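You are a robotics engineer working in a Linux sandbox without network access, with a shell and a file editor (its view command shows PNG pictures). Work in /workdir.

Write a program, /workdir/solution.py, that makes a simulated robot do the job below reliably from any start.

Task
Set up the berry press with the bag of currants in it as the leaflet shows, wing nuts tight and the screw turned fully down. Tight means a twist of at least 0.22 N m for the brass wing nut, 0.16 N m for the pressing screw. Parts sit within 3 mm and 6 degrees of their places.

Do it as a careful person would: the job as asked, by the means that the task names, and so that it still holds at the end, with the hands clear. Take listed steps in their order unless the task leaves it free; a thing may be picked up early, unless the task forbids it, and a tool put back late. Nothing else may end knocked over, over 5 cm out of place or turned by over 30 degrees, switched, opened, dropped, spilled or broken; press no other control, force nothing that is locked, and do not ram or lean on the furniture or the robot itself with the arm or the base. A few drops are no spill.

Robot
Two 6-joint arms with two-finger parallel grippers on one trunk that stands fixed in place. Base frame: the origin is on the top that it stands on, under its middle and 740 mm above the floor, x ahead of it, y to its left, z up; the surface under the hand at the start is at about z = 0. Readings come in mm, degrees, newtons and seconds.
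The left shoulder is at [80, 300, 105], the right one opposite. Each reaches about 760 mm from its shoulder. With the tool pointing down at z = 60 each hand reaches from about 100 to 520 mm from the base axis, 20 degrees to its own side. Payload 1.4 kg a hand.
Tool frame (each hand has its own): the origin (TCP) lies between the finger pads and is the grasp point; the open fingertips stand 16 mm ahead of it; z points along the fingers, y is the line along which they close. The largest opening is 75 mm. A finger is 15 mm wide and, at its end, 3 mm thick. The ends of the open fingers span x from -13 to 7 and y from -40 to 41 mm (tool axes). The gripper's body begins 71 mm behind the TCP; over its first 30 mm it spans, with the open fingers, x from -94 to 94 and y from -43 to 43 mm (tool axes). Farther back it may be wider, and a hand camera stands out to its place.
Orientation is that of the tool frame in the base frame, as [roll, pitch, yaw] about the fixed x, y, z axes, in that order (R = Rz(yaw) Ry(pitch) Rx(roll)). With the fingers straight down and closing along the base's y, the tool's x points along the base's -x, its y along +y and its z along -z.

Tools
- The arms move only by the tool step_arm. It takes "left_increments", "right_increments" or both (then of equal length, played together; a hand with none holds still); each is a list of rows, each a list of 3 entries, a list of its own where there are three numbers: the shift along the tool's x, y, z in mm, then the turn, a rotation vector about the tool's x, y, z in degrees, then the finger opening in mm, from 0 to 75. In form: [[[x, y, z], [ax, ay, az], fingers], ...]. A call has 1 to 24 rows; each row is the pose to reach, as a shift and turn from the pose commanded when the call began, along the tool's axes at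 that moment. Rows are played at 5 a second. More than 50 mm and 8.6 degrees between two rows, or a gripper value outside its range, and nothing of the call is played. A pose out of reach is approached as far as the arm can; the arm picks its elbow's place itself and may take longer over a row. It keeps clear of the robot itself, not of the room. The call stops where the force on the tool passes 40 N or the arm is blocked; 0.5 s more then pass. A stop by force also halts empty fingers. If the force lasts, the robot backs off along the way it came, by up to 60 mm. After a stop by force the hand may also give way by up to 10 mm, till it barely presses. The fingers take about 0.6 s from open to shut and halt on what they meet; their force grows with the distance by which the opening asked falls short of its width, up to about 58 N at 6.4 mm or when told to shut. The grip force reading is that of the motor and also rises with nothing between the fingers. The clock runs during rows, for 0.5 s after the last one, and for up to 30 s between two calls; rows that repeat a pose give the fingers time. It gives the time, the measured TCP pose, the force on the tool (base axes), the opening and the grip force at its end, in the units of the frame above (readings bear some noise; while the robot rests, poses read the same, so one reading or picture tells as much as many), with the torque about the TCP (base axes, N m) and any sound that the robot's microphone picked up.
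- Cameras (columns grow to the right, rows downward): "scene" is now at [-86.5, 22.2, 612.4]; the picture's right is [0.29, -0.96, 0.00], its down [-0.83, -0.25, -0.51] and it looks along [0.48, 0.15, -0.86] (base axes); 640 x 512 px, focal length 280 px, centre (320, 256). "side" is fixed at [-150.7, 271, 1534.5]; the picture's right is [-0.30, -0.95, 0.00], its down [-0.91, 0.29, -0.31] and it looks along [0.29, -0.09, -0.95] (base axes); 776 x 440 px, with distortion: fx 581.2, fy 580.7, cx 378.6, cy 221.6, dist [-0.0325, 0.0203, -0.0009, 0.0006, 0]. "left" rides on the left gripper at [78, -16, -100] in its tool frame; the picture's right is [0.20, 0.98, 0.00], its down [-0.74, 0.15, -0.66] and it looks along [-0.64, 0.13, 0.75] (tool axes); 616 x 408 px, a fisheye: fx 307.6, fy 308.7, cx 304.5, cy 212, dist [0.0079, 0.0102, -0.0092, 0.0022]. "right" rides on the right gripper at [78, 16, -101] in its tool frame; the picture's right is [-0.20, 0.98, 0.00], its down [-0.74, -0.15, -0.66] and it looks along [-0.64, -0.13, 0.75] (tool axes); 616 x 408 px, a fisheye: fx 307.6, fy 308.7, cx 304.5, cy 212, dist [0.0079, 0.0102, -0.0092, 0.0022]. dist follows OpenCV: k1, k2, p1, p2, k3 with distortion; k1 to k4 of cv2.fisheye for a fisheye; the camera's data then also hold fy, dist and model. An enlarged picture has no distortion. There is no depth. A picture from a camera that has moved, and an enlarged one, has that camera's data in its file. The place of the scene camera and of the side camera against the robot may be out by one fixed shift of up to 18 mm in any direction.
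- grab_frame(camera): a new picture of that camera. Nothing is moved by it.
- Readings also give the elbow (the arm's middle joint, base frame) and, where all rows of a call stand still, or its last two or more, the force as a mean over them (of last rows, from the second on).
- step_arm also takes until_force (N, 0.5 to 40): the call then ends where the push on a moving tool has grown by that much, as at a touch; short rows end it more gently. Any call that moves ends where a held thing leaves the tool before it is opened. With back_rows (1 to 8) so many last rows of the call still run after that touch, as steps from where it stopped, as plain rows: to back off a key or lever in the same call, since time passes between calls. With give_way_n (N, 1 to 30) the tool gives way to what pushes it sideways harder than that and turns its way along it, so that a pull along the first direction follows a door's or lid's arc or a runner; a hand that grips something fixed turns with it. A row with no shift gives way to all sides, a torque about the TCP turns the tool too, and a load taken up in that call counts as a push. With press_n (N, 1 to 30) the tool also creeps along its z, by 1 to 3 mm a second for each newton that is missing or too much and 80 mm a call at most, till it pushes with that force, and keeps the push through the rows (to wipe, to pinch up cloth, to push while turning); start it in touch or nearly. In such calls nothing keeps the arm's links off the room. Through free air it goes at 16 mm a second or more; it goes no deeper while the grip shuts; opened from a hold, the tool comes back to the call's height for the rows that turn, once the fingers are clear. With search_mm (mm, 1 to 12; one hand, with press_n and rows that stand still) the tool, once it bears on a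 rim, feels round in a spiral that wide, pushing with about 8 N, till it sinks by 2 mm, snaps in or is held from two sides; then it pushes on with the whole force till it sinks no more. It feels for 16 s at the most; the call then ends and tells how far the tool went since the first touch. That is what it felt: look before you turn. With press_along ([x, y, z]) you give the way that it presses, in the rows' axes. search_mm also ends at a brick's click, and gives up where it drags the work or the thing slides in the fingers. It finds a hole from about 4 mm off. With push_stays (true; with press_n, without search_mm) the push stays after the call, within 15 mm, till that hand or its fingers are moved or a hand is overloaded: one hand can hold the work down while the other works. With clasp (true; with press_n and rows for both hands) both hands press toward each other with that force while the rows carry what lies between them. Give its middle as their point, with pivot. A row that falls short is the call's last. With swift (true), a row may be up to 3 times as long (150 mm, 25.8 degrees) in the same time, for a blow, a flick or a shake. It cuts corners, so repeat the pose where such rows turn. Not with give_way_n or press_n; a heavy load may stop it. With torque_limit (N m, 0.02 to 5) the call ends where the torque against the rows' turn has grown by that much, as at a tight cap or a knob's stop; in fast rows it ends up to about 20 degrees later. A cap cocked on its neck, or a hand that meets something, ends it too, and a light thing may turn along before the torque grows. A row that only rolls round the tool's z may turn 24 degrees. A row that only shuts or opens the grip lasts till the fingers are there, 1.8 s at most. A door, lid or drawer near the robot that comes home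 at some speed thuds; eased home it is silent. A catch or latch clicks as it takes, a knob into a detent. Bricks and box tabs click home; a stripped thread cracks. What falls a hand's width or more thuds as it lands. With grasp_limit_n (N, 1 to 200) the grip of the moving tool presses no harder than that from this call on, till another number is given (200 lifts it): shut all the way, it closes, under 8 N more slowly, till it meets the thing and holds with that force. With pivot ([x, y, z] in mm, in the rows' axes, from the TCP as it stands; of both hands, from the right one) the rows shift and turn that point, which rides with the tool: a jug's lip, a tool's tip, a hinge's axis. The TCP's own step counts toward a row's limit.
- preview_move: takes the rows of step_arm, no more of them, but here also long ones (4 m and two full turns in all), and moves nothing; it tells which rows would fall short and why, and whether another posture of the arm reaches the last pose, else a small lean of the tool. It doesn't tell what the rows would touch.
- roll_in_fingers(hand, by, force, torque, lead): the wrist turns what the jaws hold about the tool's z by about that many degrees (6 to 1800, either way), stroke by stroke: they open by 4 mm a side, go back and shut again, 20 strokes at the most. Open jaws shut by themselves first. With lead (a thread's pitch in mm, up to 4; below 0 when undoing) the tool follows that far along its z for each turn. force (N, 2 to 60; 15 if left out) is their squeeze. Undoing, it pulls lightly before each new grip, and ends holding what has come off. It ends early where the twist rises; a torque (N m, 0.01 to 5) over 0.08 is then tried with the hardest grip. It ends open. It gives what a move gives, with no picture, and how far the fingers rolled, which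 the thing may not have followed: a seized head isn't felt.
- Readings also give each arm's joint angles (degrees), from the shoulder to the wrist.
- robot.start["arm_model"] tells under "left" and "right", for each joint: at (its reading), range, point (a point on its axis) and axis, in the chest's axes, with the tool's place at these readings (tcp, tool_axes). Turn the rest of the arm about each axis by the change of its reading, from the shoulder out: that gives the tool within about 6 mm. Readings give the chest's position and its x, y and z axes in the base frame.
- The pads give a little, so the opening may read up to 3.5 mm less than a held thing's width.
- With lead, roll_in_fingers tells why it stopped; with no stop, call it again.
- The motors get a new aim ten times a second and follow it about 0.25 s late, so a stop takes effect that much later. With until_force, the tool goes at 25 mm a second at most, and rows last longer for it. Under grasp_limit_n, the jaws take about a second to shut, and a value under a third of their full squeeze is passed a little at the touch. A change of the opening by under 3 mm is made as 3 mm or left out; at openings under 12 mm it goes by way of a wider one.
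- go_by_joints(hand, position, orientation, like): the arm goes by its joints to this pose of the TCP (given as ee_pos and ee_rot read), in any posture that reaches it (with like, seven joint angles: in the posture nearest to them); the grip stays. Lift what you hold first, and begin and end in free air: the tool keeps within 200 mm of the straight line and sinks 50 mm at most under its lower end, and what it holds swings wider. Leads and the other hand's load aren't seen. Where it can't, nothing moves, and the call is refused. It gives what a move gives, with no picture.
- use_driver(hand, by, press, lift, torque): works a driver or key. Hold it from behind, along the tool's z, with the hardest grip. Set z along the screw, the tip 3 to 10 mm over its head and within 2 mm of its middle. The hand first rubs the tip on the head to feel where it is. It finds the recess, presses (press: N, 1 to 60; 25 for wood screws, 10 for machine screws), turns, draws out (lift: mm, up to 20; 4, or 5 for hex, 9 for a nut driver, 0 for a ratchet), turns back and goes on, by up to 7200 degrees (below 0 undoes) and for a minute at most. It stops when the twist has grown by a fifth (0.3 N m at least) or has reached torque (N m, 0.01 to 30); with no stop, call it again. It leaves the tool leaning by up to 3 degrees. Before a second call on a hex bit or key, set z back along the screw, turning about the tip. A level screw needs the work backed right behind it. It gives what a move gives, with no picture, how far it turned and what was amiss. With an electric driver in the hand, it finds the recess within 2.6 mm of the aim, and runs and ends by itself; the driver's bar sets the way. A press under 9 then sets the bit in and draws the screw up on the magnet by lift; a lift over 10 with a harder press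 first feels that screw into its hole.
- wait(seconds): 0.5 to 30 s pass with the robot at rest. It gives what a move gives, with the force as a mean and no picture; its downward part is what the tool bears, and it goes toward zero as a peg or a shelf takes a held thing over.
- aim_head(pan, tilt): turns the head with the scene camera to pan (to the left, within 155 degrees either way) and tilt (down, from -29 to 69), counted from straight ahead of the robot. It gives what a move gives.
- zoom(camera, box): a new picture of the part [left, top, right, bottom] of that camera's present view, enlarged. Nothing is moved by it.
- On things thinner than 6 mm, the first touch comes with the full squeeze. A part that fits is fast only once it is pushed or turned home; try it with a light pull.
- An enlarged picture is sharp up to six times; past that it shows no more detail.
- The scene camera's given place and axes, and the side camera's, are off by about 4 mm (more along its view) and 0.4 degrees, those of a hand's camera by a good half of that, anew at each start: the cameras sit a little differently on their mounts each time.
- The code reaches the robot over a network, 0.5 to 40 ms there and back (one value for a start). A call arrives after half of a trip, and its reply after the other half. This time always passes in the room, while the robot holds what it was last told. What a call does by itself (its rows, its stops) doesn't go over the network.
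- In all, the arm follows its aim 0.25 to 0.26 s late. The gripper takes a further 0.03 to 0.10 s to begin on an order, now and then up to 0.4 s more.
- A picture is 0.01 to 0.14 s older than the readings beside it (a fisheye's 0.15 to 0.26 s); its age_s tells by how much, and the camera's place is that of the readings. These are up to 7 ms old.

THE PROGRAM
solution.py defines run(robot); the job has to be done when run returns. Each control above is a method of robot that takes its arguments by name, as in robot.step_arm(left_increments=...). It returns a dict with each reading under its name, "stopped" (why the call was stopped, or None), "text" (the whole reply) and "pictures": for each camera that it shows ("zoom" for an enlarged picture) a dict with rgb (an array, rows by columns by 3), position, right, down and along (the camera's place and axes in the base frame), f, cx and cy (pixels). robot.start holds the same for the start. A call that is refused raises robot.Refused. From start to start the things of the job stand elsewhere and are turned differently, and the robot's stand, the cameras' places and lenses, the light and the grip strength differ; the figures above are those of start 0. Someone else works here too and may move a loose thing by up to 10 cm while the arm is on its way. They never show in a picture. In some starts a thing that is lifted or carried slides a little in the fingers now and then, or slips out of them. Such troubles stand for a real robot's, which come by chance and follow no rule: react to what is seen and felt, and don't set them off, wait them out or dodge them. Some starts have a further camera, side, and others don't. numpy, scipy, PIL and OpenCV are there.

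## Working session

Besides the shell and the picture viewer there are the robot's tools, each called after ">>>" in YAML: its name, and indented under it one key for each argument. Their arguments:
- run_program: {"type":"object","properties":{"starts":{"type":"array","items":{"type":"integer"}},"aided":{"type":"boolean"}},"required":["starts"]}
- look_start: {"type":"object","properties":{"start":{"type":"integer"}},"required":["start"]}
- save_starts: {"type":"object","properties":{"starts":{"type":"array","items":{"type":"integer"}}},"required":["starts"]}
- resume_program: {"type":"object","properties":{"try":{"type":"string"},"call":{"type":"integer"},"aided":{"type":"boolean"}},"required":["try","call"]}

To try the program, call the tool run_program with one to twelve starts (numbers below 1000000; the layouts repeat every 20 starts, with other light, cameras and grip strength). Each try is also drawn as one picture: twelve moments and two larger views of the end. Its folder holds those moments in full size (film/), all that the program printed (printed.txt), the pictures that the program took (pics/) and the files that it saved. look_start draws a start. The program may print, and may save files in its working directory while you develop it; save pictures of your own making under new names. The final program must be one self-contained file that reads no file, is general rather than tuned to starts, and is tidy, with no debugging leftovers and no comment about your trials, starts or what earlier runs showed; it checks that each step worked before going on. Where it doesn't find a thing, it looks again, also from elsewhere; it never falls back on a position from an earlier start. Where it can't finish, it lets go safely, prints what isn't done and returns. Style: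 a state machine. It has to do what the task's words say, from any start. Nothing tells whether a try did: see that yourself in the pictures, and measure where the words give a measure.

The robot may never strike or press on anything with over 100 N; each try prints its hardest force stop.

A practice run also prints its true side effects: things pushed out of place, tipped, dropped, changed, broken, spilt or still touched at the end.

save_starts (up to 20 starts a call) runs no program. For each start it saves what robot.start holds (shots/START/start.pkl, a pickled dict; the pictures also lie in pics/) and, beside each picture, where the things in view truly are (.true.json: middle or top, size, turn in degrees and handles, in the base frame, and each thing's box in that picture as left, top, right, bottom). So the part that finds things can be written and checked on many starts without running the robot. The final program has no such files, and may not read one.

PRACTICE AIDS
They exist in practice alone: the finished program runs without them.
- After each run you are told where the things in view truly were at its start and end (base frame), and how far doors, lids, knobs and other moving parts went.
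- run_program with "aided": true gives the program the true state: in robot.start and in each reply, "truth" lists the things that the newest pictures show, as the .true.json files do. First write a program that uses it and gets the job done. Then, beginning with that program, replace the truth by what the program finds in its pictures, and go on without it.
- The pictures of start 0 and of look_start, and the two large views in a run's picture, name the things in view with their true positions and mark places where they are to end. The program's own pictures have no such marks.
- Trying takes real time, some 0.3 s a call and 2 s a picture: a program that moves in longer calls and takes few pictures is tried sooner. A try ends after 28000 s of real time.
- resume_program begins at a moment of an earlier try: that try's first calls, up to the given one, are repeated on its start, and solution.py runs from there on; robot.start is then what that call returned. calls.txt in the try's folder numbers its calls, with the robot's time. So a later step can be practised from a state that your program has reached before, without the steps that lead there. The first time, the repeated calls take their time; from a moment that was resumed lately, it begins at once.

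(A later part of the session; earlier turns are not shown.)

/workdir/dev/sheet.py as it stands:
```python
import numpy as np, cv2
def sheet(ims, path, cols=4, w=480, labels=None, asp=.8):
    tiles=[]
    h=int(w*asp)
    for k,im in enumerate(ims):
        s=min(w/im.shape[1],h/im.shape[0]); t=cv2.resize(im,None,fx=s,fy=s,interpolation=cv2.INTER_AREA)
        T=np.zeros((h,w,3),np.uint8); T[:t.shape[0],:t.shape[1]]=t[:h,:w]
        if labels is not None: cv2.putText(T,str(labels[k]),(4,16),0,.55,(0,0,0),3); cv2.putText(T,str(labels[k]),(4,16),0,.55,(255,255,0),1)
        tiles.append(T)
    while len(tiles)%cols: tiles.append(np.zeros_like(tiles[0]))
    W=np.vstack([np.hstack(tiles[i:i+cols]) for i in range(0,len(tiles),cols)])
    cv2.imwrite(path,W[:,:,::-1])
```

>>> run_program:
  starts: [129,130,131,132,133,134]

```text
start 129: the program ran to its end; ended at 1258 s after 886 calls; force stops 0; side effects: none; picture: runs/058_start129/film.png
truly, at the start (base frame, mm): wooden drain grid middle [504.0, 431.0, 8.0], turned 3.0 degrees; stave basket half middle [117.0, 155.0, 45.0], turned 127.0 degrees; stave basket half middle [344.0, 494.0, 45.0], turned -95.0 degrees; brass-headed pin middle [201.0, -332.0, 47.0], turned -80.0 degrees; brass-headed pin middle [211.0, -387.0, 47.0], turned -80.0 degrees; tied bag of currants middle [387.0, 303.0, 37.0], turned 179.0 degrees; green pressing disc middle [176.0, -42.0, 14.0], turned 81.0 degrees; green yoke middle [406.0, -307.0, 9.0], turned -94.0 degrees; brass wing nut middle [541.0, -163.0, 11.0], turned -135.0 degrees; brass wing nut middle [500.0, 141.0, 11.0], turned -26.0 degrees; pressing screw middle [238.0, -194.0, 10.0], turned -114.0 degrees; pin holder middle [244.0, -352.0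, 20.0], turned -80.0 degrees; berry press leaflet middle [712.0, 80.0, 133.0], turned -90.0 degrees; must basin middle [690.0, 530.0, 43.0], turned -90.0 degrees
truly, at the end (base frame, mm): wooden drain grid middle [350.0, 51.0, 38.0], turned -88.0 degrees; stave basket half middle [351.0, 24.0, 81.0], turned 90.0 degrees; stave basket half middle [351.0, 77.0, 81.0], turned -90.0 degrees; brass-headed pin middle [423.0, 51.0, 94.0], turned -76.0 degrees; brass-headed pin middle [279.0, 50.0, 94.0], turned 15.0 degrees; tied bag of currants middle [350.0, 50.0, 83.0], turned 133.0 degrees; green pressing disc middle [351.0, 51.0, 112.0], turned 115.0 degrees; green yoke middle [350.0, 50.0, 153.0], turned -90.0 degrees; brass wing nut middle [350.0, -50.0, 169.0], turned -146.0 degrees; brass wing nut middle [350.0, 150.0, 169.0], turned -39.0 degrees; pressing screw middle [350.0, 50.0, 170.0], turned 114.0 degrees
The press is set up.

start 130: the program ran to its end; ended at 1196 s after 908 calls; force stops 0; side effects: none; picture: runs/058_start130/film.png
truly, at the start (base frame, mm): wooden drain grid middle [342.0, 195.0, 8.0], turned 96.0 degrees; stave basket half middle [165.0, 72.0, 45.0], turned -33.0 degrees; stave basket half middle [260.0, 353.0, 45.0], turned 38.0 degrees; brass-headed pin middle [244.0, -353.0, 47.0], turned -107.0 degrees; brass-headed pin middle [228.0, -407.0, 47.0], turned -107.0 degrees; tied bag of currants middle [522.0, 116.0, 37.0], turned 1.0 degrees; green pressing disc middle [158.0, -104.0, 14.0], turned 32.0 degrees; green yoke middle [487.0, -424.0, 9.0], turned 73.0 degrees; brass wing nut middle [323.0, -516.0, 11.0], turned -129.0 degrees; brass wing nut middle [259.0, -274.0, 11.0], turned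 -137.0 degrees; pressing screw middle [300.0, -399.0, 49.0], turned -107.0 degrees; pin holder middle [273.0, -391.0, 20.0], turned -107.0 degrees; must basin middle [690.0, 430.0, 43.0], turned -90.0 degrees; berry press leaflet middle [691.0, -11.0, 133.0], turned -88.0 degrees
truly, at the end (base frame, mm): wooden drain grid middle [350.0, -50.0, 38.0], turned 90.0 degrees; stave basket half middle [350.0, -22.0, 81.0], turned -89.0 degrees; stave basket half middle [350.0, -75.0, 81.0], turned 91.0 degrees; brass-headed pin middle [279.0, -49.0, 94.0], turned -10.0 degrees; brass-headed pin middle [423.0, -48.0, 94.0], turned -30.0 degrees; tied bag of currants middle [348.0, -48.0, 83.0], turned -12.0 degrees; green pressing disc middle [351.0, -48.0, 112.0], turned 40.0 degrees; green yoke middle [350.0, -50.0, 153.0], turned 90.0 degrees; brass wing nut middle [350.0, -150.0, 169.0], turned -159.0 degrees; brass wing nut middle [350.0, 50.0, 169.0], turned -143.0 degrees; pressing screw middle [350.0, -50.0, 170.0], turned 45.0 degrees
yoke: the yoke does not go into its place
back pin: the pin does not go into its place
The press is set up.

start 131: the program ran to its end; ended at 1287 s after 903 calls; force stops 0; side effects: none; picture: runs/058_start131/film.png
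truly, at the start (base frame, mm): wooden drain grid middle [507.0, 290.0, 8.0], turned -93.0 degrees; stave basket half middle [140.0, 121.0, 45.0], turned -76.0 degrees; stave basket half middle [263.0, 377.0, 45.0], turned 37.0 degrees; brass-headed pin middle [245.0, -342.0, 47.0], turned -97.0 degrees; brass-headed pin middle [239.0, -398.0, 47.0], turned -97.0 degrees; tied bag of currants middle [441.0, 137.0, 37.0], turned -139.0 degrees; green pressing disc middle [297.0, -232.0, 14.0], turned -120.0 degrees; green yoke middle [459.0, -333.0, 9.0], turned -97.0 degrees; brass wing nut middle [139.0, -426.0, 11.0], turned -7.0 degrees; brass wing nut middle [289.0, -468.0, 11.0], turned -131.0 degrees; pressing screw middle [115.0, -90.0, 10.0], turned -92.0 degrees; pin holder middle [280.0, -375.0, 20.0], turned -97.0 degrees; must basin middle [640.0, 480.0, 43.0], turned -90.0 degrees; berry press leaflet middle [637.0, -40.0, 133.0], turned -86.0 degrees
truly, at the end (base frame, mm): wooden drain grid middle [300.0, 1.0, 38.0], turned -88.0 degrees; stave basket half middle [300.0, 26.0, 81.0], turned -90.0 degrees; stave basket half middle [300.0, -26.0, 81.0], turned 90.0 degrees; brass-headed pin middle [228.0, 0.0, 94.0], turned -34.0 degrees; brass-headed pin middle [372.0, 0.0, 94.0], turned -38.0 degrees; tied bag of currants middle [300.0, 1.0, 83.0], turned -162.0 degrees; green pressing disc middle [300.0, -1.0, 112.0], turned -90.0 degrees; green yoke middle [300.0, 0.0, 153.0], turned -90.0 degrees; brass wing nut middle [300.0, -100.0, 169.0], turned 6.0 degrees; brass wing nut middle [300.0, 100.0, 169.0], turned -126.0 degrees; pressing screw middle [300.0, 0.0, 170.0], turned 90.0 degrees
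front pin: the pin has slipped out of the fingers
left nut: the nut has slipped out of the fingers
The press is set up.

start 132: the program ran to its end; ended at 1163 s after 814 calls; force stops 0; side effects: none; picture: runs/058_start132/film.png
truly, at the start (base frame, mm): wooden drain grid middle [452.0, 409.0, 8.0], turned 139.0 degrees; stave basket half middle [118.0, 131.0, 45.0], turned 147.0 degrees; stave basket half middle [226.0, 373.0, 45.0], turned -108.0 degrees; brass-headed pin middle [220.0, -332.0, 47.0], turned -89.0 degrees; brass-headed pin middle [221.0, -388.0, 47.0], turned -89.0 degrees; tied bag of currants middle [510.0, 253.0, 37.0], turned -54.0 degrees; green pressing disc middle [158.0, -132.0, 14.0], turned 51.0 degrees; green yoke middle [464.0, -265.0, 9.0], turned -77.0 degrees; brass wing nut middle [498.0, 128.0, 11.0], turned -34.0 degrees; brass wing nut middle [470.0, -82.0, 11.0], turned -47.0 degrees; pressing screw middle [446.0, -389.0, 10.0], turned -34.0 degrees; pin holder middle [259.0, -359.0, 20.0], turned -89.0 degrees; berry press leaflet middle [717.0, 83.0, 133.0], turned -90.0 degrees; must basin middle [690.0, 530.0, 43.0], turned -90.0 degrees
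truly, at the end (base frame, mm): wooden drain grid middle [350.0, 49.0, 38.0], turned 90.0 degrees; stave basket half middle [350.0, 25.0, 81.0], turned 91.0 degrees; stave basket half middle [350.0, 77.0, 81.0], turned -89.0 degrees; brass-headed pin middle [422.0, 52.0, 94.0], turned -91.0 degrees; brass-headed pin middle [278.0, 49.0, 94.0], turned 2.0 degrees; tied bag of currants middle [350.0, 50.0, 83.0], turned -101.0 degrees; green pressing disc middle [351.0, 51.0, 112.0], turned 69.0 degrees; green yoke middle [350.0, 50.0, 153.0], turned -90.0 degrees; brass wing nut middle [350.0, 150.0, 169.0], turned -35.0 degrees; brass wing nut middle [350.0, -50.0, 169.0], turned -54.0 degrees; pressing screw middle [350.0, 50.0, 170.0], turned 117.0 degrees
The press is set up.

start 133: the program ran to its end; ended at 1255 s after 856 calls; force stops 0; side effects: none; picture: runs/058_start133/film.png
truly, at the start (base frame, mm): wooden drain grid middle [295.0, 347.0, 8.0], turned 167.0 degrees; stave basket half middle [314.0, 146.0, 45.0], turned -1.0 degrees; stave basket half middle [153.0, 85.0, 45.0], turned -5.0 degrees; brass-headed pin middle [158.0, -398.0, 47.0], turned -56.0 degrees; brass-headed pin middle [190.0, -445.0, 47.0], turned -56.0 degrees; tied bag of currants middle [439.0, 149.0, 37.0], turned -64.0 degrees; green pressing disc middle [485.0, -26.0, 14.0], turned -152.0 degrees; green yoke middle [534.0, -357.0, 9.0], turned -76.0 degrees; brass wing nut middle [253.0, -187.0, 11.0], turned -157.0 degrees; brass wing nut middle [448.0, -268.0, 11.0], turned 117.0 degrees; pressing screw middle [401.0, -528.0, 10.0], turned -158.0 degrees; pin holder middle [205.0, -400.0, 20.0], turned -56.0 degrees; must basin middle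 [690.0, 430.0, 43.0], turned -90.0 degrees; berry press leaflet middle [701.0, -14.0, 133.0], turned -93.0 degrees
truly, at the end (base frame, mm): wooden drain grid middle [351.0, -50.0, 38.0], turned 90.0 degrees; stave basket half middle [351.0, -75.0, 81.0], turned 91.0 degrees; stave basket half middle [350.0, -23.0, 81.0], turned -89.0 degrees; brass-headed pin middle [422.0, -48.0, 94.0], turned 32.0 degrees; brass-headed pin middle [278.0, -50.0, 94.0], turned 62.0 degrees; tied bag of currants middle [350.0, -50.0, 83.0], turned -104.0 degrees; green pressing disc middle [349.0, -50.0, 112.0], turned -109.0 degrees; green yoke middle [350.0, -50.0, 153.0], turned 90.0 degrees; brass wing nut middle [350.0, -150.0, 169.0], turned -130.0 degrees; brass wing nut middle [350.0, 50.0, 169.0], turned -50.0 degrees; pressing screw middle [350.0, -50.0, 170.0], turned 75.0 degrees
back pin: the pin does not go into its place
back pin: the pin does not go into its place
left nut: the nut does not go into its place
The press is set up.

start 134: the program ran to its end; ended at 1115 s after 796 calls; force stops 0; side effects: none; picture: runs/058_start134/film.png
truly, at the start (base frame, mm): wooden drain grid middle [481.0, 469.0, 8.0], turned -56.0 degrees; stave basket half middle [235.0, 239.0, 45.0], turned 117.0 degrees; stave basket half middle [238.0, 413.0, 45.0], turned -130.0 degrees; brass-headed pin middle [274.0, -309.0, 47.0], turned -89.0 degrees; brass-headed pin middle [274.0, -365.0, 47.0], turned -89.0 degrees; tied bag of currants middle [480.0, 263.0, 37.0], turned 31.0 degrees; green pressing disc middle [184.0, 77.0, 14.0], turned -171.0 degrees; green yoke middle [453.0, -334.0, 9.0], turned -108.0 degrees; brass wing nut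 middle [141.0, -144.0, 11.0], turned -168.0 degrees; brass wing nut middle [523.0, -53.0, 11.0], turned -64.0 degrees; pressing screw middle [150.0, -70.0, 10.0], turned 176.0 degrees; pin holder middle [312.0, -336.0, 20.0], turned -89.0 degrees; must basin middle [690.0, 530.0, 43.0], turned -90.0 degrees; berry press leaflet middle [692.0, -16.0, 133.0], turned -90.0 degrees
truly, at the end (base frame, mm): wooden drain grid middle [350.0, 49.0, 38.0], turned -90.0 degrees; stave basket half middle [350.0, 24.0, 81.0], turned 90.0 degrees; stave basket half middle [350.0, 77.0, 81.0], turned -89.0 degrees; brass-headed pin middle [422.0, 51.0, 94.0], turned -14.0 degrees; brass-headed pin middle [278.0, 50.0, 94.0], turned -24.0 degrees; tied bag of currants middle [351.0, 49.0, 83.0], turned -11.0 degrees; green pressing disc middle [351.0, 52.0, 112.0], turned -154.0 degrees; green yoke middle [350.0, 50.0, 153.0], turned -90.0 degrees; brass wing nut middle [350.0, 150.0, 169.0], turned -126.0 degrees; brass wing nut middle [350.0, -50.0, 169.0], turned -56.0 degrees; pressing screw middle [350.0, 50.0, 170.0], turned 116.0 degrees
The press is set up.
```

View /workdir/runs/058_start130/film.png

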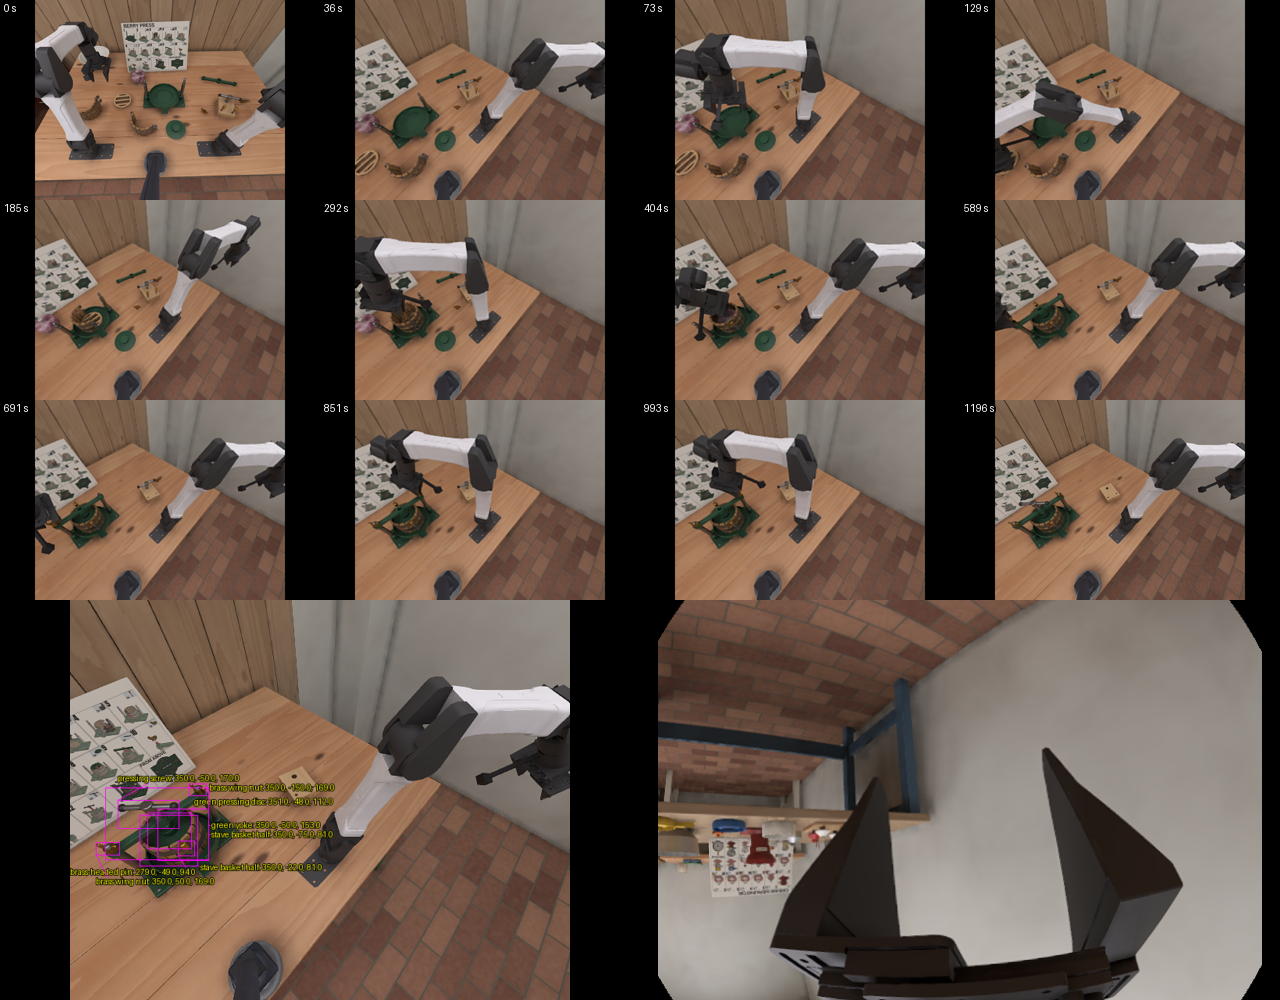

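```bash
cd /workdir/runs/058_start130 && ls pics | wc -l && ls pics | sed -n '1,5p' && ls pics | grep png | tr '\n' ' ' | cut -c1-6000; cat /workdir/dev/cr.py; grep -n "STEPS = " -B42 -A26 /workdir/solution.py
```

```text
654
000_left.json
000_left.png
000_right.json
000_right.png
000_scene.json
000_left.png 000_right.png 000_scene.png 000_side.png 006_zoom.png 007_zoom.png 009_scene.png 010_zoom.png 012_scene.png 013_zoom.png 014_zoom.png 015_zoom.png 017_scene.png 018_zoom.png 019_zoom.png 020_zoom.png 021_zoom.png 023_scene.png 024_zoom.png 025_zoom.png 026_zoom.png 027_zoom.png 028_zoom.png 029_zoom.png 034_left.png 036_left.png 039_left.png 042_left.png 044_left.png 051_right.png 053_right.png 056_right.png 059_right.png 061_right.png 068_left.png 072_left.png 076_left.png 079_left.png 086_right.png 089_right.png 091_right.png 093_right.png 095_right.png 097_right.png 101_right.png 103_right.png 106_right.png 108_right.png 111_right.png 113_right.png 116_right.png 118_right.png 120_right.png 123_right.png 126_right.png 128_right.png 130_right.png 132_right.png 134_right.png 136_right.png 138_right.png 142_right.png 147_left.png 149_left.png 152_left.png 154_left.png 156_left.png 159_left.png 161_left.png 163_left.png 167_left.png 169_left.png 171_left.png 173_left.png 175_left.png 177_left.png 181_left.png 183_left.png 185_left.png 187_left.png 190_left.png 192_left.png 194_left.png 196_left.png 198_left.png 200_left.png 202_left.png 204_left.png 207_left.png 213_right.png 215_right.png 217_right.png 220_right.png 222_right.png 224_right.png 226_right.png 228_right.png 230_right.png 232_right.png 234_right.png 236_right.png 238_right.png 240_right.png 242_right.png 246_right.png 248_right.png 250_right.png 252_right.png 254_right.png 257_right.png 260_right.png 262_right.png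 264_right.png 266_right.png 268_right.png 270_right.png 272_right.png 274_right.png 277_right.png 280_right.png 283_right.png 285_right.png 287_right.png 289_right.png 291_right.png 295_right.png 297_right.png 299_right.png 301_right.png 303_right.png 305_right.png 307_right.png 309_right.png 312_right.png 314_right.png 316_right.png 318_right.png 320_right.png 323_right.png 326_right.png 332_left.png 334_left.png 336_left.png 338_left.png 340_left.png 343_left.png 346_left.png 348_left.png 350_left.png 352_left.png 354_left.png 356_left.png 358_left.png 361_left.png 363_left.png 365_left.png 367_left.png 369_left.png 371_left.png 374_left.png 376_left.png 378_left.png 380_left.png 382_left.png 384_left.png 387_left.png 393_right.png 395_right.png 397_right.png 399_right.png 401_right.png 404_right.png 406_right.png 408_right.png 410_right.png 412_right.png 414_right.png 417_right.png 419_right.png 421_right.png 423_right.png 425_right.png 427_right.png 430_right.png 432_right.png 434_right.png 436_right.png 438_right.png 440_right.png 442_right.png 444_right.png 447_right.png 449_right.png 451_right.png 453_right.png 455_right.png 457_right.png 459_right.png 461_right.png 464_right.png 466_right.png 468_right.png 470_right.png 472_right.png 475_right.png 478_right.png 480_right.png 482_right.png 484_right.png 487_right.png 489_right.png 491_right.png 493_right.png 495_right.png 497_right.png 499_right.png 501_right.png 504_right.png 506_right.png 509_right.png 511_right.png 513_right.png 516_right.png 518_right.png 520_right.png 522_right.png 524_right.png 526_right.png 529_right.png 531_right.png 533_right.png 535_right.png 537_right.png 539_right.png 542_right.png 544_right.png 545_right.png 548_right.png 551_right.png 557_left.png 559_left.png 565_left.png 570_left.png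 575_left.png 580_left.png 586_left.png 591_left.png 596_left.png 601_left.png 607_left.png 612_left.png 617_left.png 622_left.png 628_left.png 633_left.png 638_left.png 643_left.png 649_left.png 654_left.png 659_left.png 664_left.png 670_left.png 675_left.png 681_left.png 688_left.png 701_left.png 705_right.png 707_right.png 709_right.png 712_right.png 714_right.png 716_right.png 718_right.png 721_right.png 724_right.png 727_right.png 729_right.png 734_right.png 739_right.png 744_right.png 749_right.png 755_right.png 760_right.png 765_right.png 770_right.png 775_right.png 781_right.png 786_right.png 791_right.png 796_right.png 801_right.png 806_right.png 812_right.png 817_right.png 822_right.png 827_right.png 832_right.png 837_right.png 843_right.png 848_right.png 854_right.png 867_right.png 869_right.png 871_right.png 873_right.png 877_right.png 880_right.png 882_right.png 884_right.png 886_right.png 889_right.png 892_right.png 894_right.png 898_right.png 902_right.png 906_right.png 910_right.png 914_right.png 918_right.png 922_right.png 926_right.png 930_right.png 934_right.png 939_right.png 943_right.png 961_right.png 964_right.png 
import sys,glob,cv2
from sheet import sheet
fs=[];cols=3;w=460
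for a in sys.argv[1:]:
    if a.startswith('c='): cols=int(a[2:]); continue
    if a.startswith('w='): w=int(a[2:]); continue
    run,n,*k=a.split(':')
    fs+=sorted(glob.glob(f'/workdir/runs/{run.replace("/","_start")}/ov/{int(n):04d}_{"".join(k)}*.jpg'))[:1]
sheet([cv2.imread(f)[:,:,::-1] for f in fs],'/workdir/m.png',min(cols,len(fs)),w,[f.split('/')[-3][-2:]+' '+f.split('/')[-1] for f in fs],asp=408/616)
1960-    up: float
1961-    tolerance: float = 0
1962-    aside: float = 0
1963-    guided: bool = True
1964-    hop: float = 0
1965-    speed: float = 25
1966-    force: float = 14
1967-    beyond: float = 0
1968-
1969-    @property
1970-    def offset(self):
1971-        return shift(0, self.aside, self.up)
1972-
1973-
1974-@dataclass(frozen=True, eq=False)
1975-class Step:
1976-    """A step of the leaflet: where a part is put, in the press's axes, and the way by which it comes there.
1977-
1978-    At guided stops the part lines up with those of the guiding steps, in the given shares of their twist.
1979-    A threaded part is then turned down by its travel.
1980-    """
1981-    title: str
1982-    seat: np.ndarray
1983-    way: tuple
1984-    guides: tuple = ()
1985-    shares: tuple = (1, 1, 0, 0, 0, 1)
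1986-    travel: float = 0
1987-
1988-    @property
1989-    def kind(self):
1990-        return self.title.split()[-1]
1991-
1992-    @property
1993-    def seats(self):
1994-        """The seat in each of the turns that it allows."""
1995-        return self.seat @ (turn(Z, np.arange(0, 360, 15)) if self.travel else symmetries(KINDS[self.kind]))
1996-
1997-
1998-BASKET = ("left half", "right half")
1999-PIN_WAY = (Stop(80), Stop(66, 0.8, hop=6), *(Stop(up, speed=10, force=8) for up in (57, 47, 32, 21, 11)),
2000-           Stop(4, 1.2, guided=False))
2001-NUT_WAY = (Stop(23), Stop(11.5, 0.9, hop=6), Stop(1))
2002:STEPS = (
2003-    Step("grid", shift(z=GRID_SEAT), (Stop(36), Stop(9.5, 1, hop=6), Stop(0.5))),
2004-    Step("left half", shift(z=HALF_SEAT) @ turn(Z, 90), (Stop(32, 0, 7), Stop(13, 2.5, 3), Stop(0.8, 1)),
2005-         ("grid",), (0.6, 0, 0, 0, 0, 0)),
2006-    Step("right half", shift(z=HALF_SEAT) @ turn(Z, -90),
2007-         (Stop(74, 0, -14), Stop(62, 2, -19.5), Stop(30, 2.5, -19.5), Stop(3, 2.5, -19), Stop(0.5, 1.3, -18),
2008-          Stop(0.5, 1.1, -0.3)), ("left half",), (0.8, 0.5, 1, 0, 0, 0.6)),
2009-    Step("front pin", shift(-LUG_SPACING, 0, PIN_SEAT), PIN_WAY, BASKET),
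2010-    Step("back pin", shift(LUG_SPACING, 0, PIN_SEAT), PIN_WAY, BASKET),
2011-    Step("bag", shift(z=BAG_SEAT), (Stop(100), Stop(86, 2.5), Stop(40), Stop(8), Stop(2, 0.8))),
2012-    Step("disc", shift(z=DISC_SEAT), (Stop(48), Stop(32, 0.9, hop=6), Stop(22), Stop(1, guided=False)), BASKET),
2013-    Step("yoke", shift(z=POST_SHOULDER), (Stop(48), Stop(36, 0.8, hop=6), Stop(25), Stop(0.5))),
2014-    Step("left nut", shift(0, POST_SPACING, NUT_START), NUT_WAY, travel=NUT_START - NUT_SEAT),
2015-    Step("right nut", shift(0, -POST_SPACING, NUT_START), NUT_WAY, travel=NUT_START - NUT_SEAT),
2016-    Step("screw", shift(z=SCREW_START), (Stop(22), Stop(10, 1.2, hop=6), Stop(0, beyond=2.5)), ("yoke",),
2017-         travel=SCREW_START - SCREW_SEAT),
2018-)
2019-
2020-
2021-# ---------------------------------------------------------------------------------- the job
2022-
2023-SLIP = np.array([1.5, 0.2, 1.5, 0.5, 3, 0.5])
2024-SETTLING = np.array([1.5, 1.5, 2, 1, 1, 1])
2025-PLACE_SHIFT, PLACE_TURN, LUG_MISS = 2.4, 4.5, 1.7
2026-STRAY, HINDRANCE, LEAST_JOINT_ROOM = 6, 16, 4
2027-NUT_TWIST, SCREW_TWIST = 0.36, 0.3
2028-MOST_ATTEMPTS, MOST_TROUBLES, MOST_CORRECTIONS = 30, 9, 2
```

```bash
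cd /workdir/dev && cat > sp.py <<'E'
import sys,glob,cv2
from sheet import sheet
run=sys.argv[1]; ns=sys.argv[2].split(','); cols=int(sys.argv[3]); w=int(sys.argv[4])
fs=[sorted(glob.glob(f'/workdir/runs/{run}/pics/{int(n):03d}_*.png'))[0] for n in ns]
sheet([cv2.imread(f)[:,:,::-1] for f in fs],'/workdir/m.png',cols,w,[f.split('/')[-1] for f in fs],asp=408/616)
E
python3 sp.py 058_start130 430,436,444,447,455,461,464,472,475,478,484,487,493,501,504,506,509,513,516,526,529,533,539,542 4 400
```

```text
(no output)
```

View /workdir/m.png

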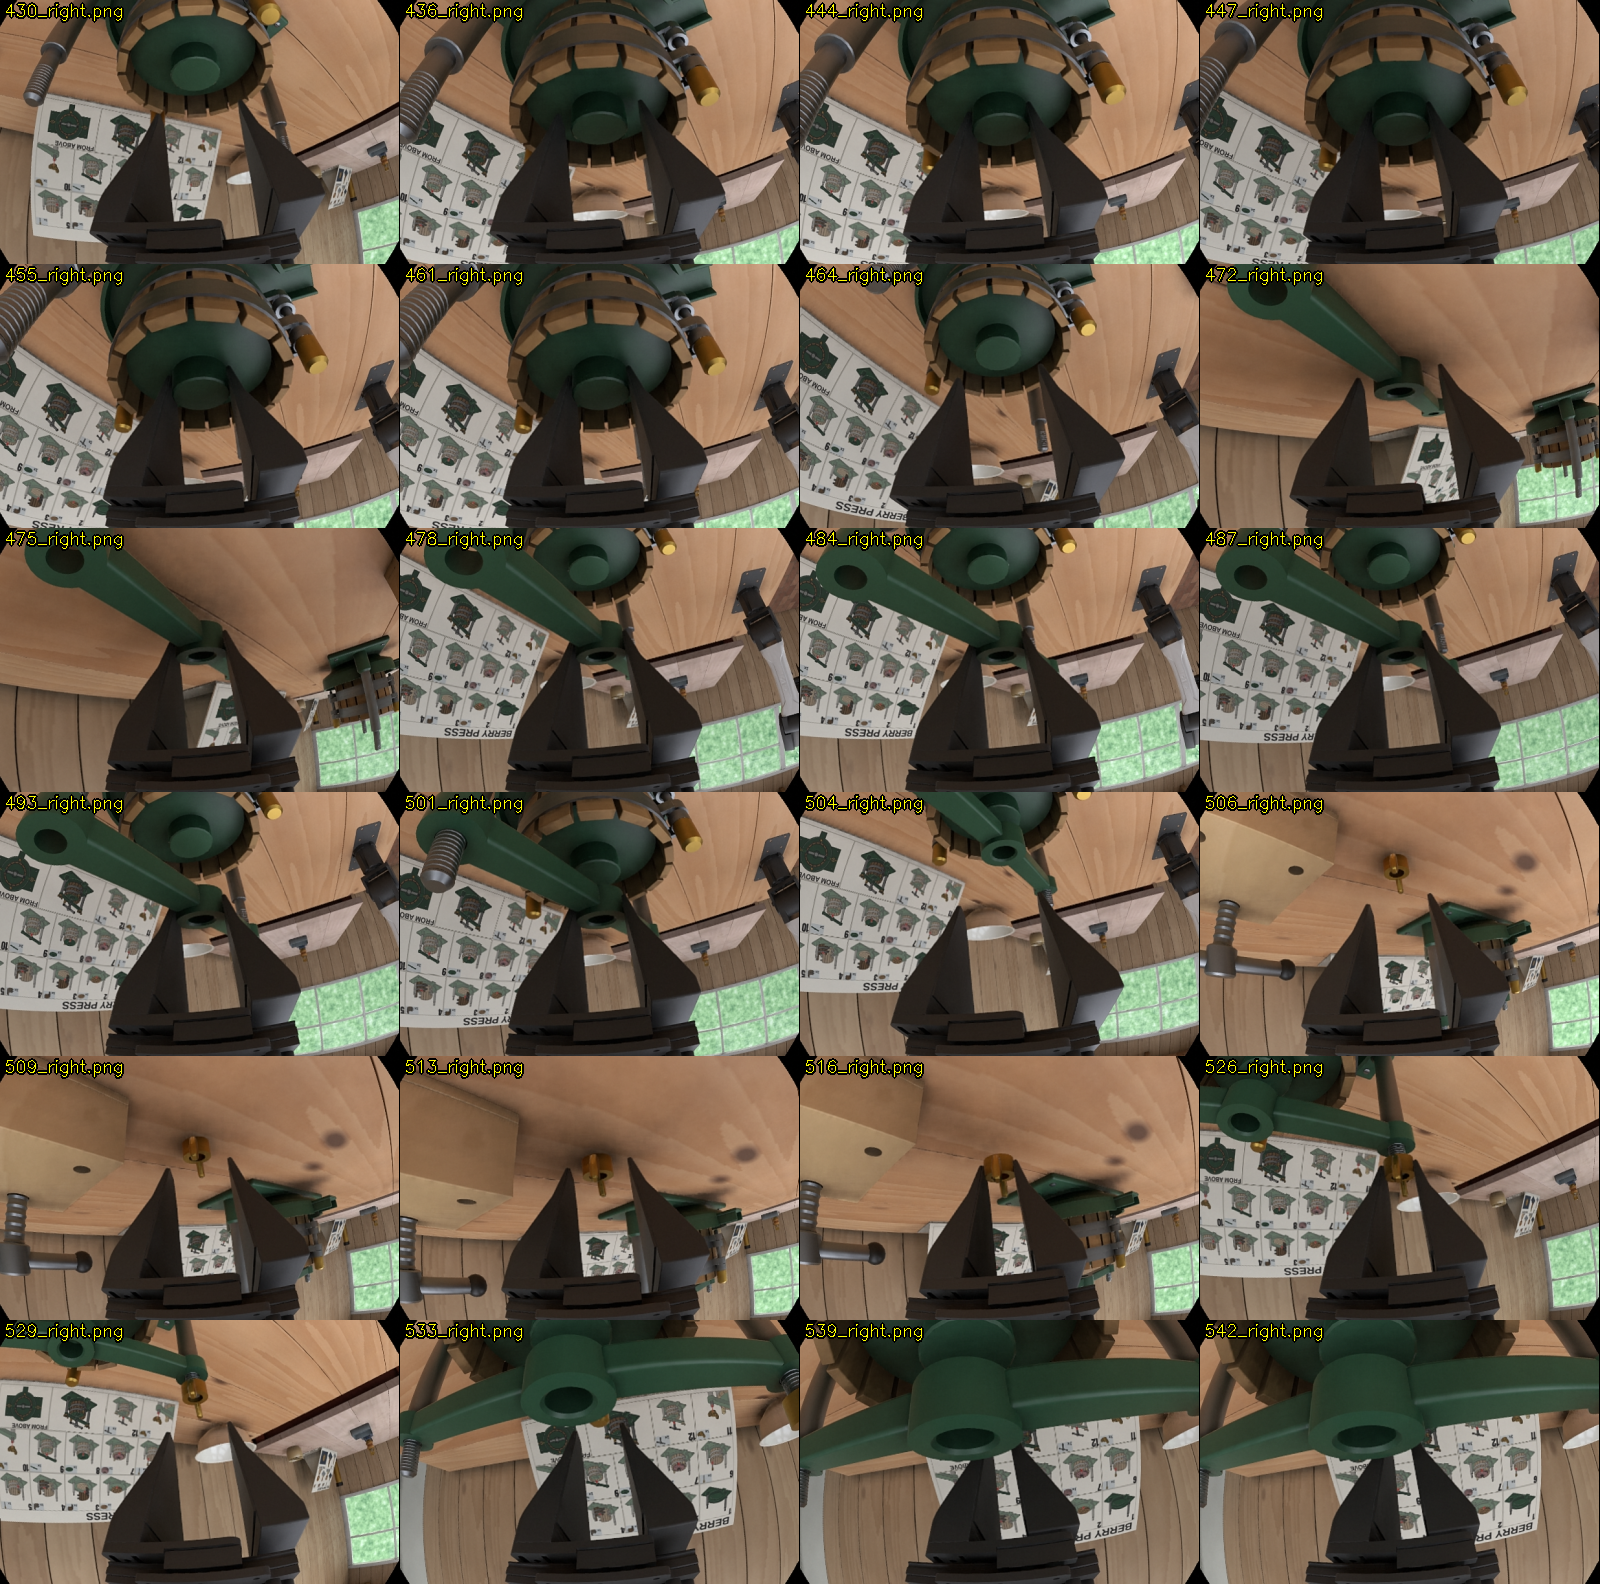

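```bash
cd /workdir && ls shots | head -3; f=$(ls shots/*/pics/*scene*.true.json | head -1); head -c 900 $f; echo; cat dev/x_dev.py | head -120
```

```text
0
1
10
{"time_s": 0.0, "things": [{"name": "wooden drain grid", "centre": [413.0, 452.0, 8.0], "size": [103.0, 100.0, 16.0], "yaw": -98.0, "tilt": 0, "foot_top_z": [0.0, 16.0], "box": [215, 167, 242, 196]}, {"name": "stave basket half", "centre": [258.0, 351.0, 45.0], "size": [68.0, 158.0, 90.0], "yaw": 93.0, "tilt": 0, "foot_top_z": [0.0, 90.0], "box": [217, 187, 247, 249]}, {"name": "stave basket half", "centre": [253.0, 495.0, 45.0], "size": [68.0, 158.0, 90.0], "yaw": 85.0, "tilt": 0, "foot_top_z": [0.0, 90.0], "box": [143, 206, 180, 236]}, {"name": "brass-headed pin", "centre": [248.0, -223.0, 47.0], "size": [15.0, 15.0, 82.0], "yaw": -80.0, "tilt": 0, "foot_top_z": [6.0, 88.0], "box": [459, 273, 474, 287]}, {"name": "brass-headed pin", "centre": [258.0, -279.0, 47.0], "size": [15.0, 15.0, 82.0], "yaw": -80.0, "tilt": 0, "foot_top_z": [6.0, 88.0], "box": [484, 276, 501, 290]}, {"name": "ti
# ======================= development hooks
import pickle as _pk, time as _tm, glob as _gl, os as _os, sys as _sys, types as _ty, traceback as _tb, json as _js
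np.set_printoptions(precision=1,suppress=True,linewidth=200)
_CFG=_js.load(open('/workdir/dev/cfg.json'))
_LOG=open('log.txt','w',buffering=1); _S={'n':0,'t':0.,'pic':0}
def log(*a): print(f"[{_S['n']} {_S['t']:.0f}]",*a,file=_LOG)
def _f(v): return ' '.join(f'{x:.1f}' for x in v)
class _Proxy:
    def __init__(s,r): s._r=r; s.start=r.start; s.Refused=r.Refused
    def __getattr__(s,k):
        def call(**a):
            if k=='step_arm' and _S.get('drop') is not None:
                key=[x for x in a if x.endswith('increments')][0]; rows=a[key]
                if _S['drop']>=len(rows): _S['drop']-=len(rows)
                else:
                    n=_S.pop('drop'); rows=(rows+[rows[-1]]*3)[:n+3]; rows=[[r[0],r[1],(_S['open'] if i>=n else 0.)] for i,r in enumerate(rows)][:24]
                    s._r.step_arm(**{key:rows}); r=s._r.step_arm(**{key:[[[0,0,0],[0,0,0],_S['open']]]*2+[[[0,0,0],[0,0,0],0.]]*4}); _S['n']+=2; _S['t']=r['time']
                    r['stopped']='forced: held thing left'; log('  > FORCED DROP @',_f(r[key.split('_')[0]+'_ee_pos']),'gap',r[key.split('_')[0]+'_finger_gap']); return r
            r=getattr(s._r,k)(**a); _S['n']+=1
            _S['t']=r.get('time',_S['t'])
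            if r.get('truth'): _S['truth']=r['truth']
            if k not in('grab_frame','zoom','aim_head'):
                h=a.get('hand') or ('left' if 'left_increments' in a else 'right'); rows=a.get(h+'_increments')
                opt=' '.join(f'{x}={np.round(y,2) if not isinstance(y,str) else y}' for x,y in a.items() if not x.endswith('increments'))
                extra=[l for l in r['text'].split('\n') if l and not l.startswith(('left_','right_','time','chest','head','left joints allow','right joints allow'))]
                log('  >',k,h[0],(f'{len(rows)}r {_f(rows[-1][0])} | {_f(rows[-1][1])} g{rows[-1][2]:.0f}' if rows else ''),opt or '','@',_f(r[h+'_ee_pos']),'F',_f(r[h+'_ft_force']),'M',' '.join(f'{x:.2f}' for x in r[h+'_moment']),'gap',r[h+'_finger_gap'],r[h+'_grasp_force'],(r['stopped'] or '')[:130],' / '.join(l for l in extra if not l.startswith(('stopped in','stops so far')))[:300])
            return r
        return call
def _draw(eyes,pic,name,tag):
    b=eyes.belief; im=pic.rgb.copy()
    if name in b.places:
        T=inv(b.eye(pic))@b.pose(name); f=Fit(pic,kind_of(name).shape,T,np.zeros((6,6)),eyes.cover(pic,[name]))
        for u,v in f.trace(T)[1].round().astype(int): im[v,u]=(0,255,255)
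    _os.makedirs('ov',exist_ok=True); cv2.imwrite(f"ov/{_S['n']:04d}_{name.replace(' ','')}_{tag}.jpg",im[:,:,::-1],[1,92])
_m0,_ab0,_id0=Eyes.match,Eyes.absorb,Eyes.identify
def _match(s,p,n):
    r=_m0(s,p,n); _S['m']=r; return r
def _absorb(s,*m): _S['m']=m; return _ab0(s,*m)
def _seer(f0):
    def _measure(s,p,n,*a,**k):
        ok=f0(s,p,n,*a,**k); f,pose=_S['m'][:2]; b=s.belief; par=b.places[n].parent
        c=shift(*kind_of(n).shape.centre)
        log('    see',p.camera[0],n,'OK' if ok else 'NO',f'q{f.quality:.2f} v{f.in_view:.2f} inn {_f(untwist(inv(pose@c)@f.pose@c))}' if f else '',f'| on {par} {_f(b.value(n))}',f"| press {_f(untwist(b.relative(n,'press')))}" if 'press' in b.places and n!='press' and norm(b.relative(n,'press')[:2,3])<125 else f'| at {_f(b.pose(n)[:3,3])}')
        if _CFG.get('draw') and (n not in('press',) or not ok or _CFG['draw']>1): _draw(s,p,n,'ok' if ok else 'no')
        return ok
    return _measure
def _identify(s,n,v):
    _id0(s,n,v); log('    identify',n,(f"q{_S['m'][0].quality:.2f} " if _S['m'][0] else '')+_f(s.belief.middle(n)) if n in s.belief.places else 'NO')
_sift0,_disc0,_tint0=Eyes.sift,Eyes.discover,Eyes.tints
def _sift(s,n,g):
    r=_sift0(s,n,g)
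    if _S.get('disc') and g: log('      sift',' | '.join(f"{x.score:.2f}{'L' if x.leaning else ''} q{x.quality:.2f} t{tilt_of(x.pose):.0f} {' '.join(f'{v:.0f}' for v in apply(x.pose,[kind_of(n).shape.centre])[0])}" for x in sorted(g,key=lambda x:-x.score-x.quality)[:4]))
    return r
def _discover(s,n,p,pt):
    _S['disc']=1; t=_tm.time()
    if _CFG.get('keepd',1):
        _os.makedirs('kp',exist_ok=True)
        q=Picture.__new__(Picture); q.__dict__.update({k:x for k,x in p.__dict__.items() if k not in('image','edges','light','colours')})
        with open(f"kp/d{_S['n']:04d}.pkl",'wb') as f: _P(f).dump((s.belief,dict(s.rig.gap),q,n,pt))
    ok=_disc0(s,n,p,pt); _S['disc']=0; log('    discover',p.camera[0],n,_f(pt),f"FOUND {_f(s.belief.middle(n))} tilt {tilt_of(s.belief.pose(n)):.0f}" if ok else 'NO',f'{_tm.time()-t:.0f}s'); _draw(s,p,n,'disc'); return ok
def _tint(s,p,n,pose=None):
    t=_tint0(s,p,n,pose)
    if pose is None or not _sys._getframe(2).f_code.co_name=='sift': log("      tint",n,*(f"{x:.2f}" for x in t))
    return t
Eyes.sift,Eyes.discover,Eyes.tints=_sift,_discover,_tint
_ho0=Belief.hand_on
def _hand_on(s,name,parent,*a):
    _ho0(s,name,parent,*a); _S.pop('drop',None); j=_S['job']; dropped=j.__dict__.setdefault('dropped',set())
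    if parent in SIDE and j.way is not CORRECTION and j.title not in dropped and _CFG.get('drops'):
        rg=np.random.default_rng([_S['start'],len(j.done),_CFG.get('seed',0)]); dropped.add(j.title)
        if rg.random()<_CFG['drops'].get(j.kind,0): _S['drop']=int(rg.integers(*_CFG.get('droprows',(3,30)))); _S['open']=float(min(j.move.grasp.width+22,75))
Belief.hand_on=_hand_on
if _CFG.get('noturn'):
    def _skip(s): s.done[s.title]=s.name; return s.plan
    Job.prepare_nut=Job.prepare_screw=_skip
Eyes.match,Eyes.absorb,Eyes.identify,Eyes.measure,Eyes.follow=_match,_absorb,_identify,_seer(Eyes.measure),_seer(Eyes.follow)
class _P(_pk.Pickler):
    def persistent_id(s,o):
        if isinstance(o,_Proxy): return 'robot'
        if isinstance(o,type) and globals().get(o.__name__) is o and o.__module__==__name__: return 'c:'+o.__name__
class _U(_pk.Unpickler):
    def persistent_load(s,i): return s.robot if i=='robot' else globals()[i[2:]]
def _save(job,state):
    _os.makedirs('st',exist_ok=True); rig=job.rig; reply=rig.reply; rig.reply={k:v for k,v in reply.items() if k!='pictures'}
    view=rig.view; v=Picture.__new__(Picture); v.__dict__.update({k:x for k,x in view.__dict__.items() if k not in('image','edges','light','colours')}); v.rgb=None; rig.view=v
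    with open(f"st/{_S['n']:04d}_{_S['t']:.2f}_{state}.pkl",'wb') as f: _P(f).dump(job)
    rig.reply,rig.view=reply,view
def _wrap_state(name):
    f0=getattr(Job,name)
    def f(s,*a):
        if not a:
            _S['job']=s
            if name=='release': _S.pop('drop',None)
            if _S.get('saved')!=_S['n'] and _sys._getframe(1).f_code.co_name=='run': _save(s,name); _S['saved']=_S['n']
            m=s.move
            log('==',name,'|',s.step.title if s.step else 'END',s.name,(f'{m.hand} lean {m.grasp.lean} w{m.grasp.width} cost {m.cost:.1f} final {m.final}' if m and name=='approach' else ''),f'wall {_tm.time()-_S["w"]:.0f}')
            if name=='plan' and len(s.done)>=_CFG.get('stop',99): return None
        try: return f0(s,*a)
        except Trouble as e: log('!! Trouble',e); raise
    f.__name__=name; setattr(Job,name,f)
for _n in _CFG['states']:
    if hasattr(Job,_n): _wrap_state(_n)
_p0=Rig.picture
def _picture(s,c):
    p=_p0(s,c)
    if _CFG.get('keep') and c!='scene':
        _os.makedirs('kp',exist_ok=True)
        with open(f"kp/{_S['n']:04d}.pkl",'wb') as f: _P(f).dump((s.belief,dict(s.gap),p))
    return p
Rig.picture=_picture
def run(robot):
    _S['start']=int(_os.getcwd().split('_start')[-1].split('_')[0]); _S['w']=_tm.time(); r=_Proxy(robot); t=robot.start['time']; _S['t']=t
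    try:
        if t<0.5: job=Job(r); job.run()
        else:
            start=_os.getcwd().split('_start')[-1].split('_')[0]; best=None
            for f in sorted(_gl.glob(f'/workdir/runs/*_start{start}/st/*.pkl')+_gl.glob(f'/workdir/runs/*_start{start}_*/st/*.pkl')):
                n,tt,state=_os.path.basename(f)[:-4].split('_',2)
                if abs(float(tt)-t)<0.9 and int(n)==_CFG.get('call',int(n)):
                    u=_U(open(f,'rb')); u.robot=r; j=u.load()
```

```bash
cd /workdir/dev && python3 sp.py 058_start130 326,346,356,358,361,363,371,378,384,387,417,427 4 400
```

```text
(no output)
```

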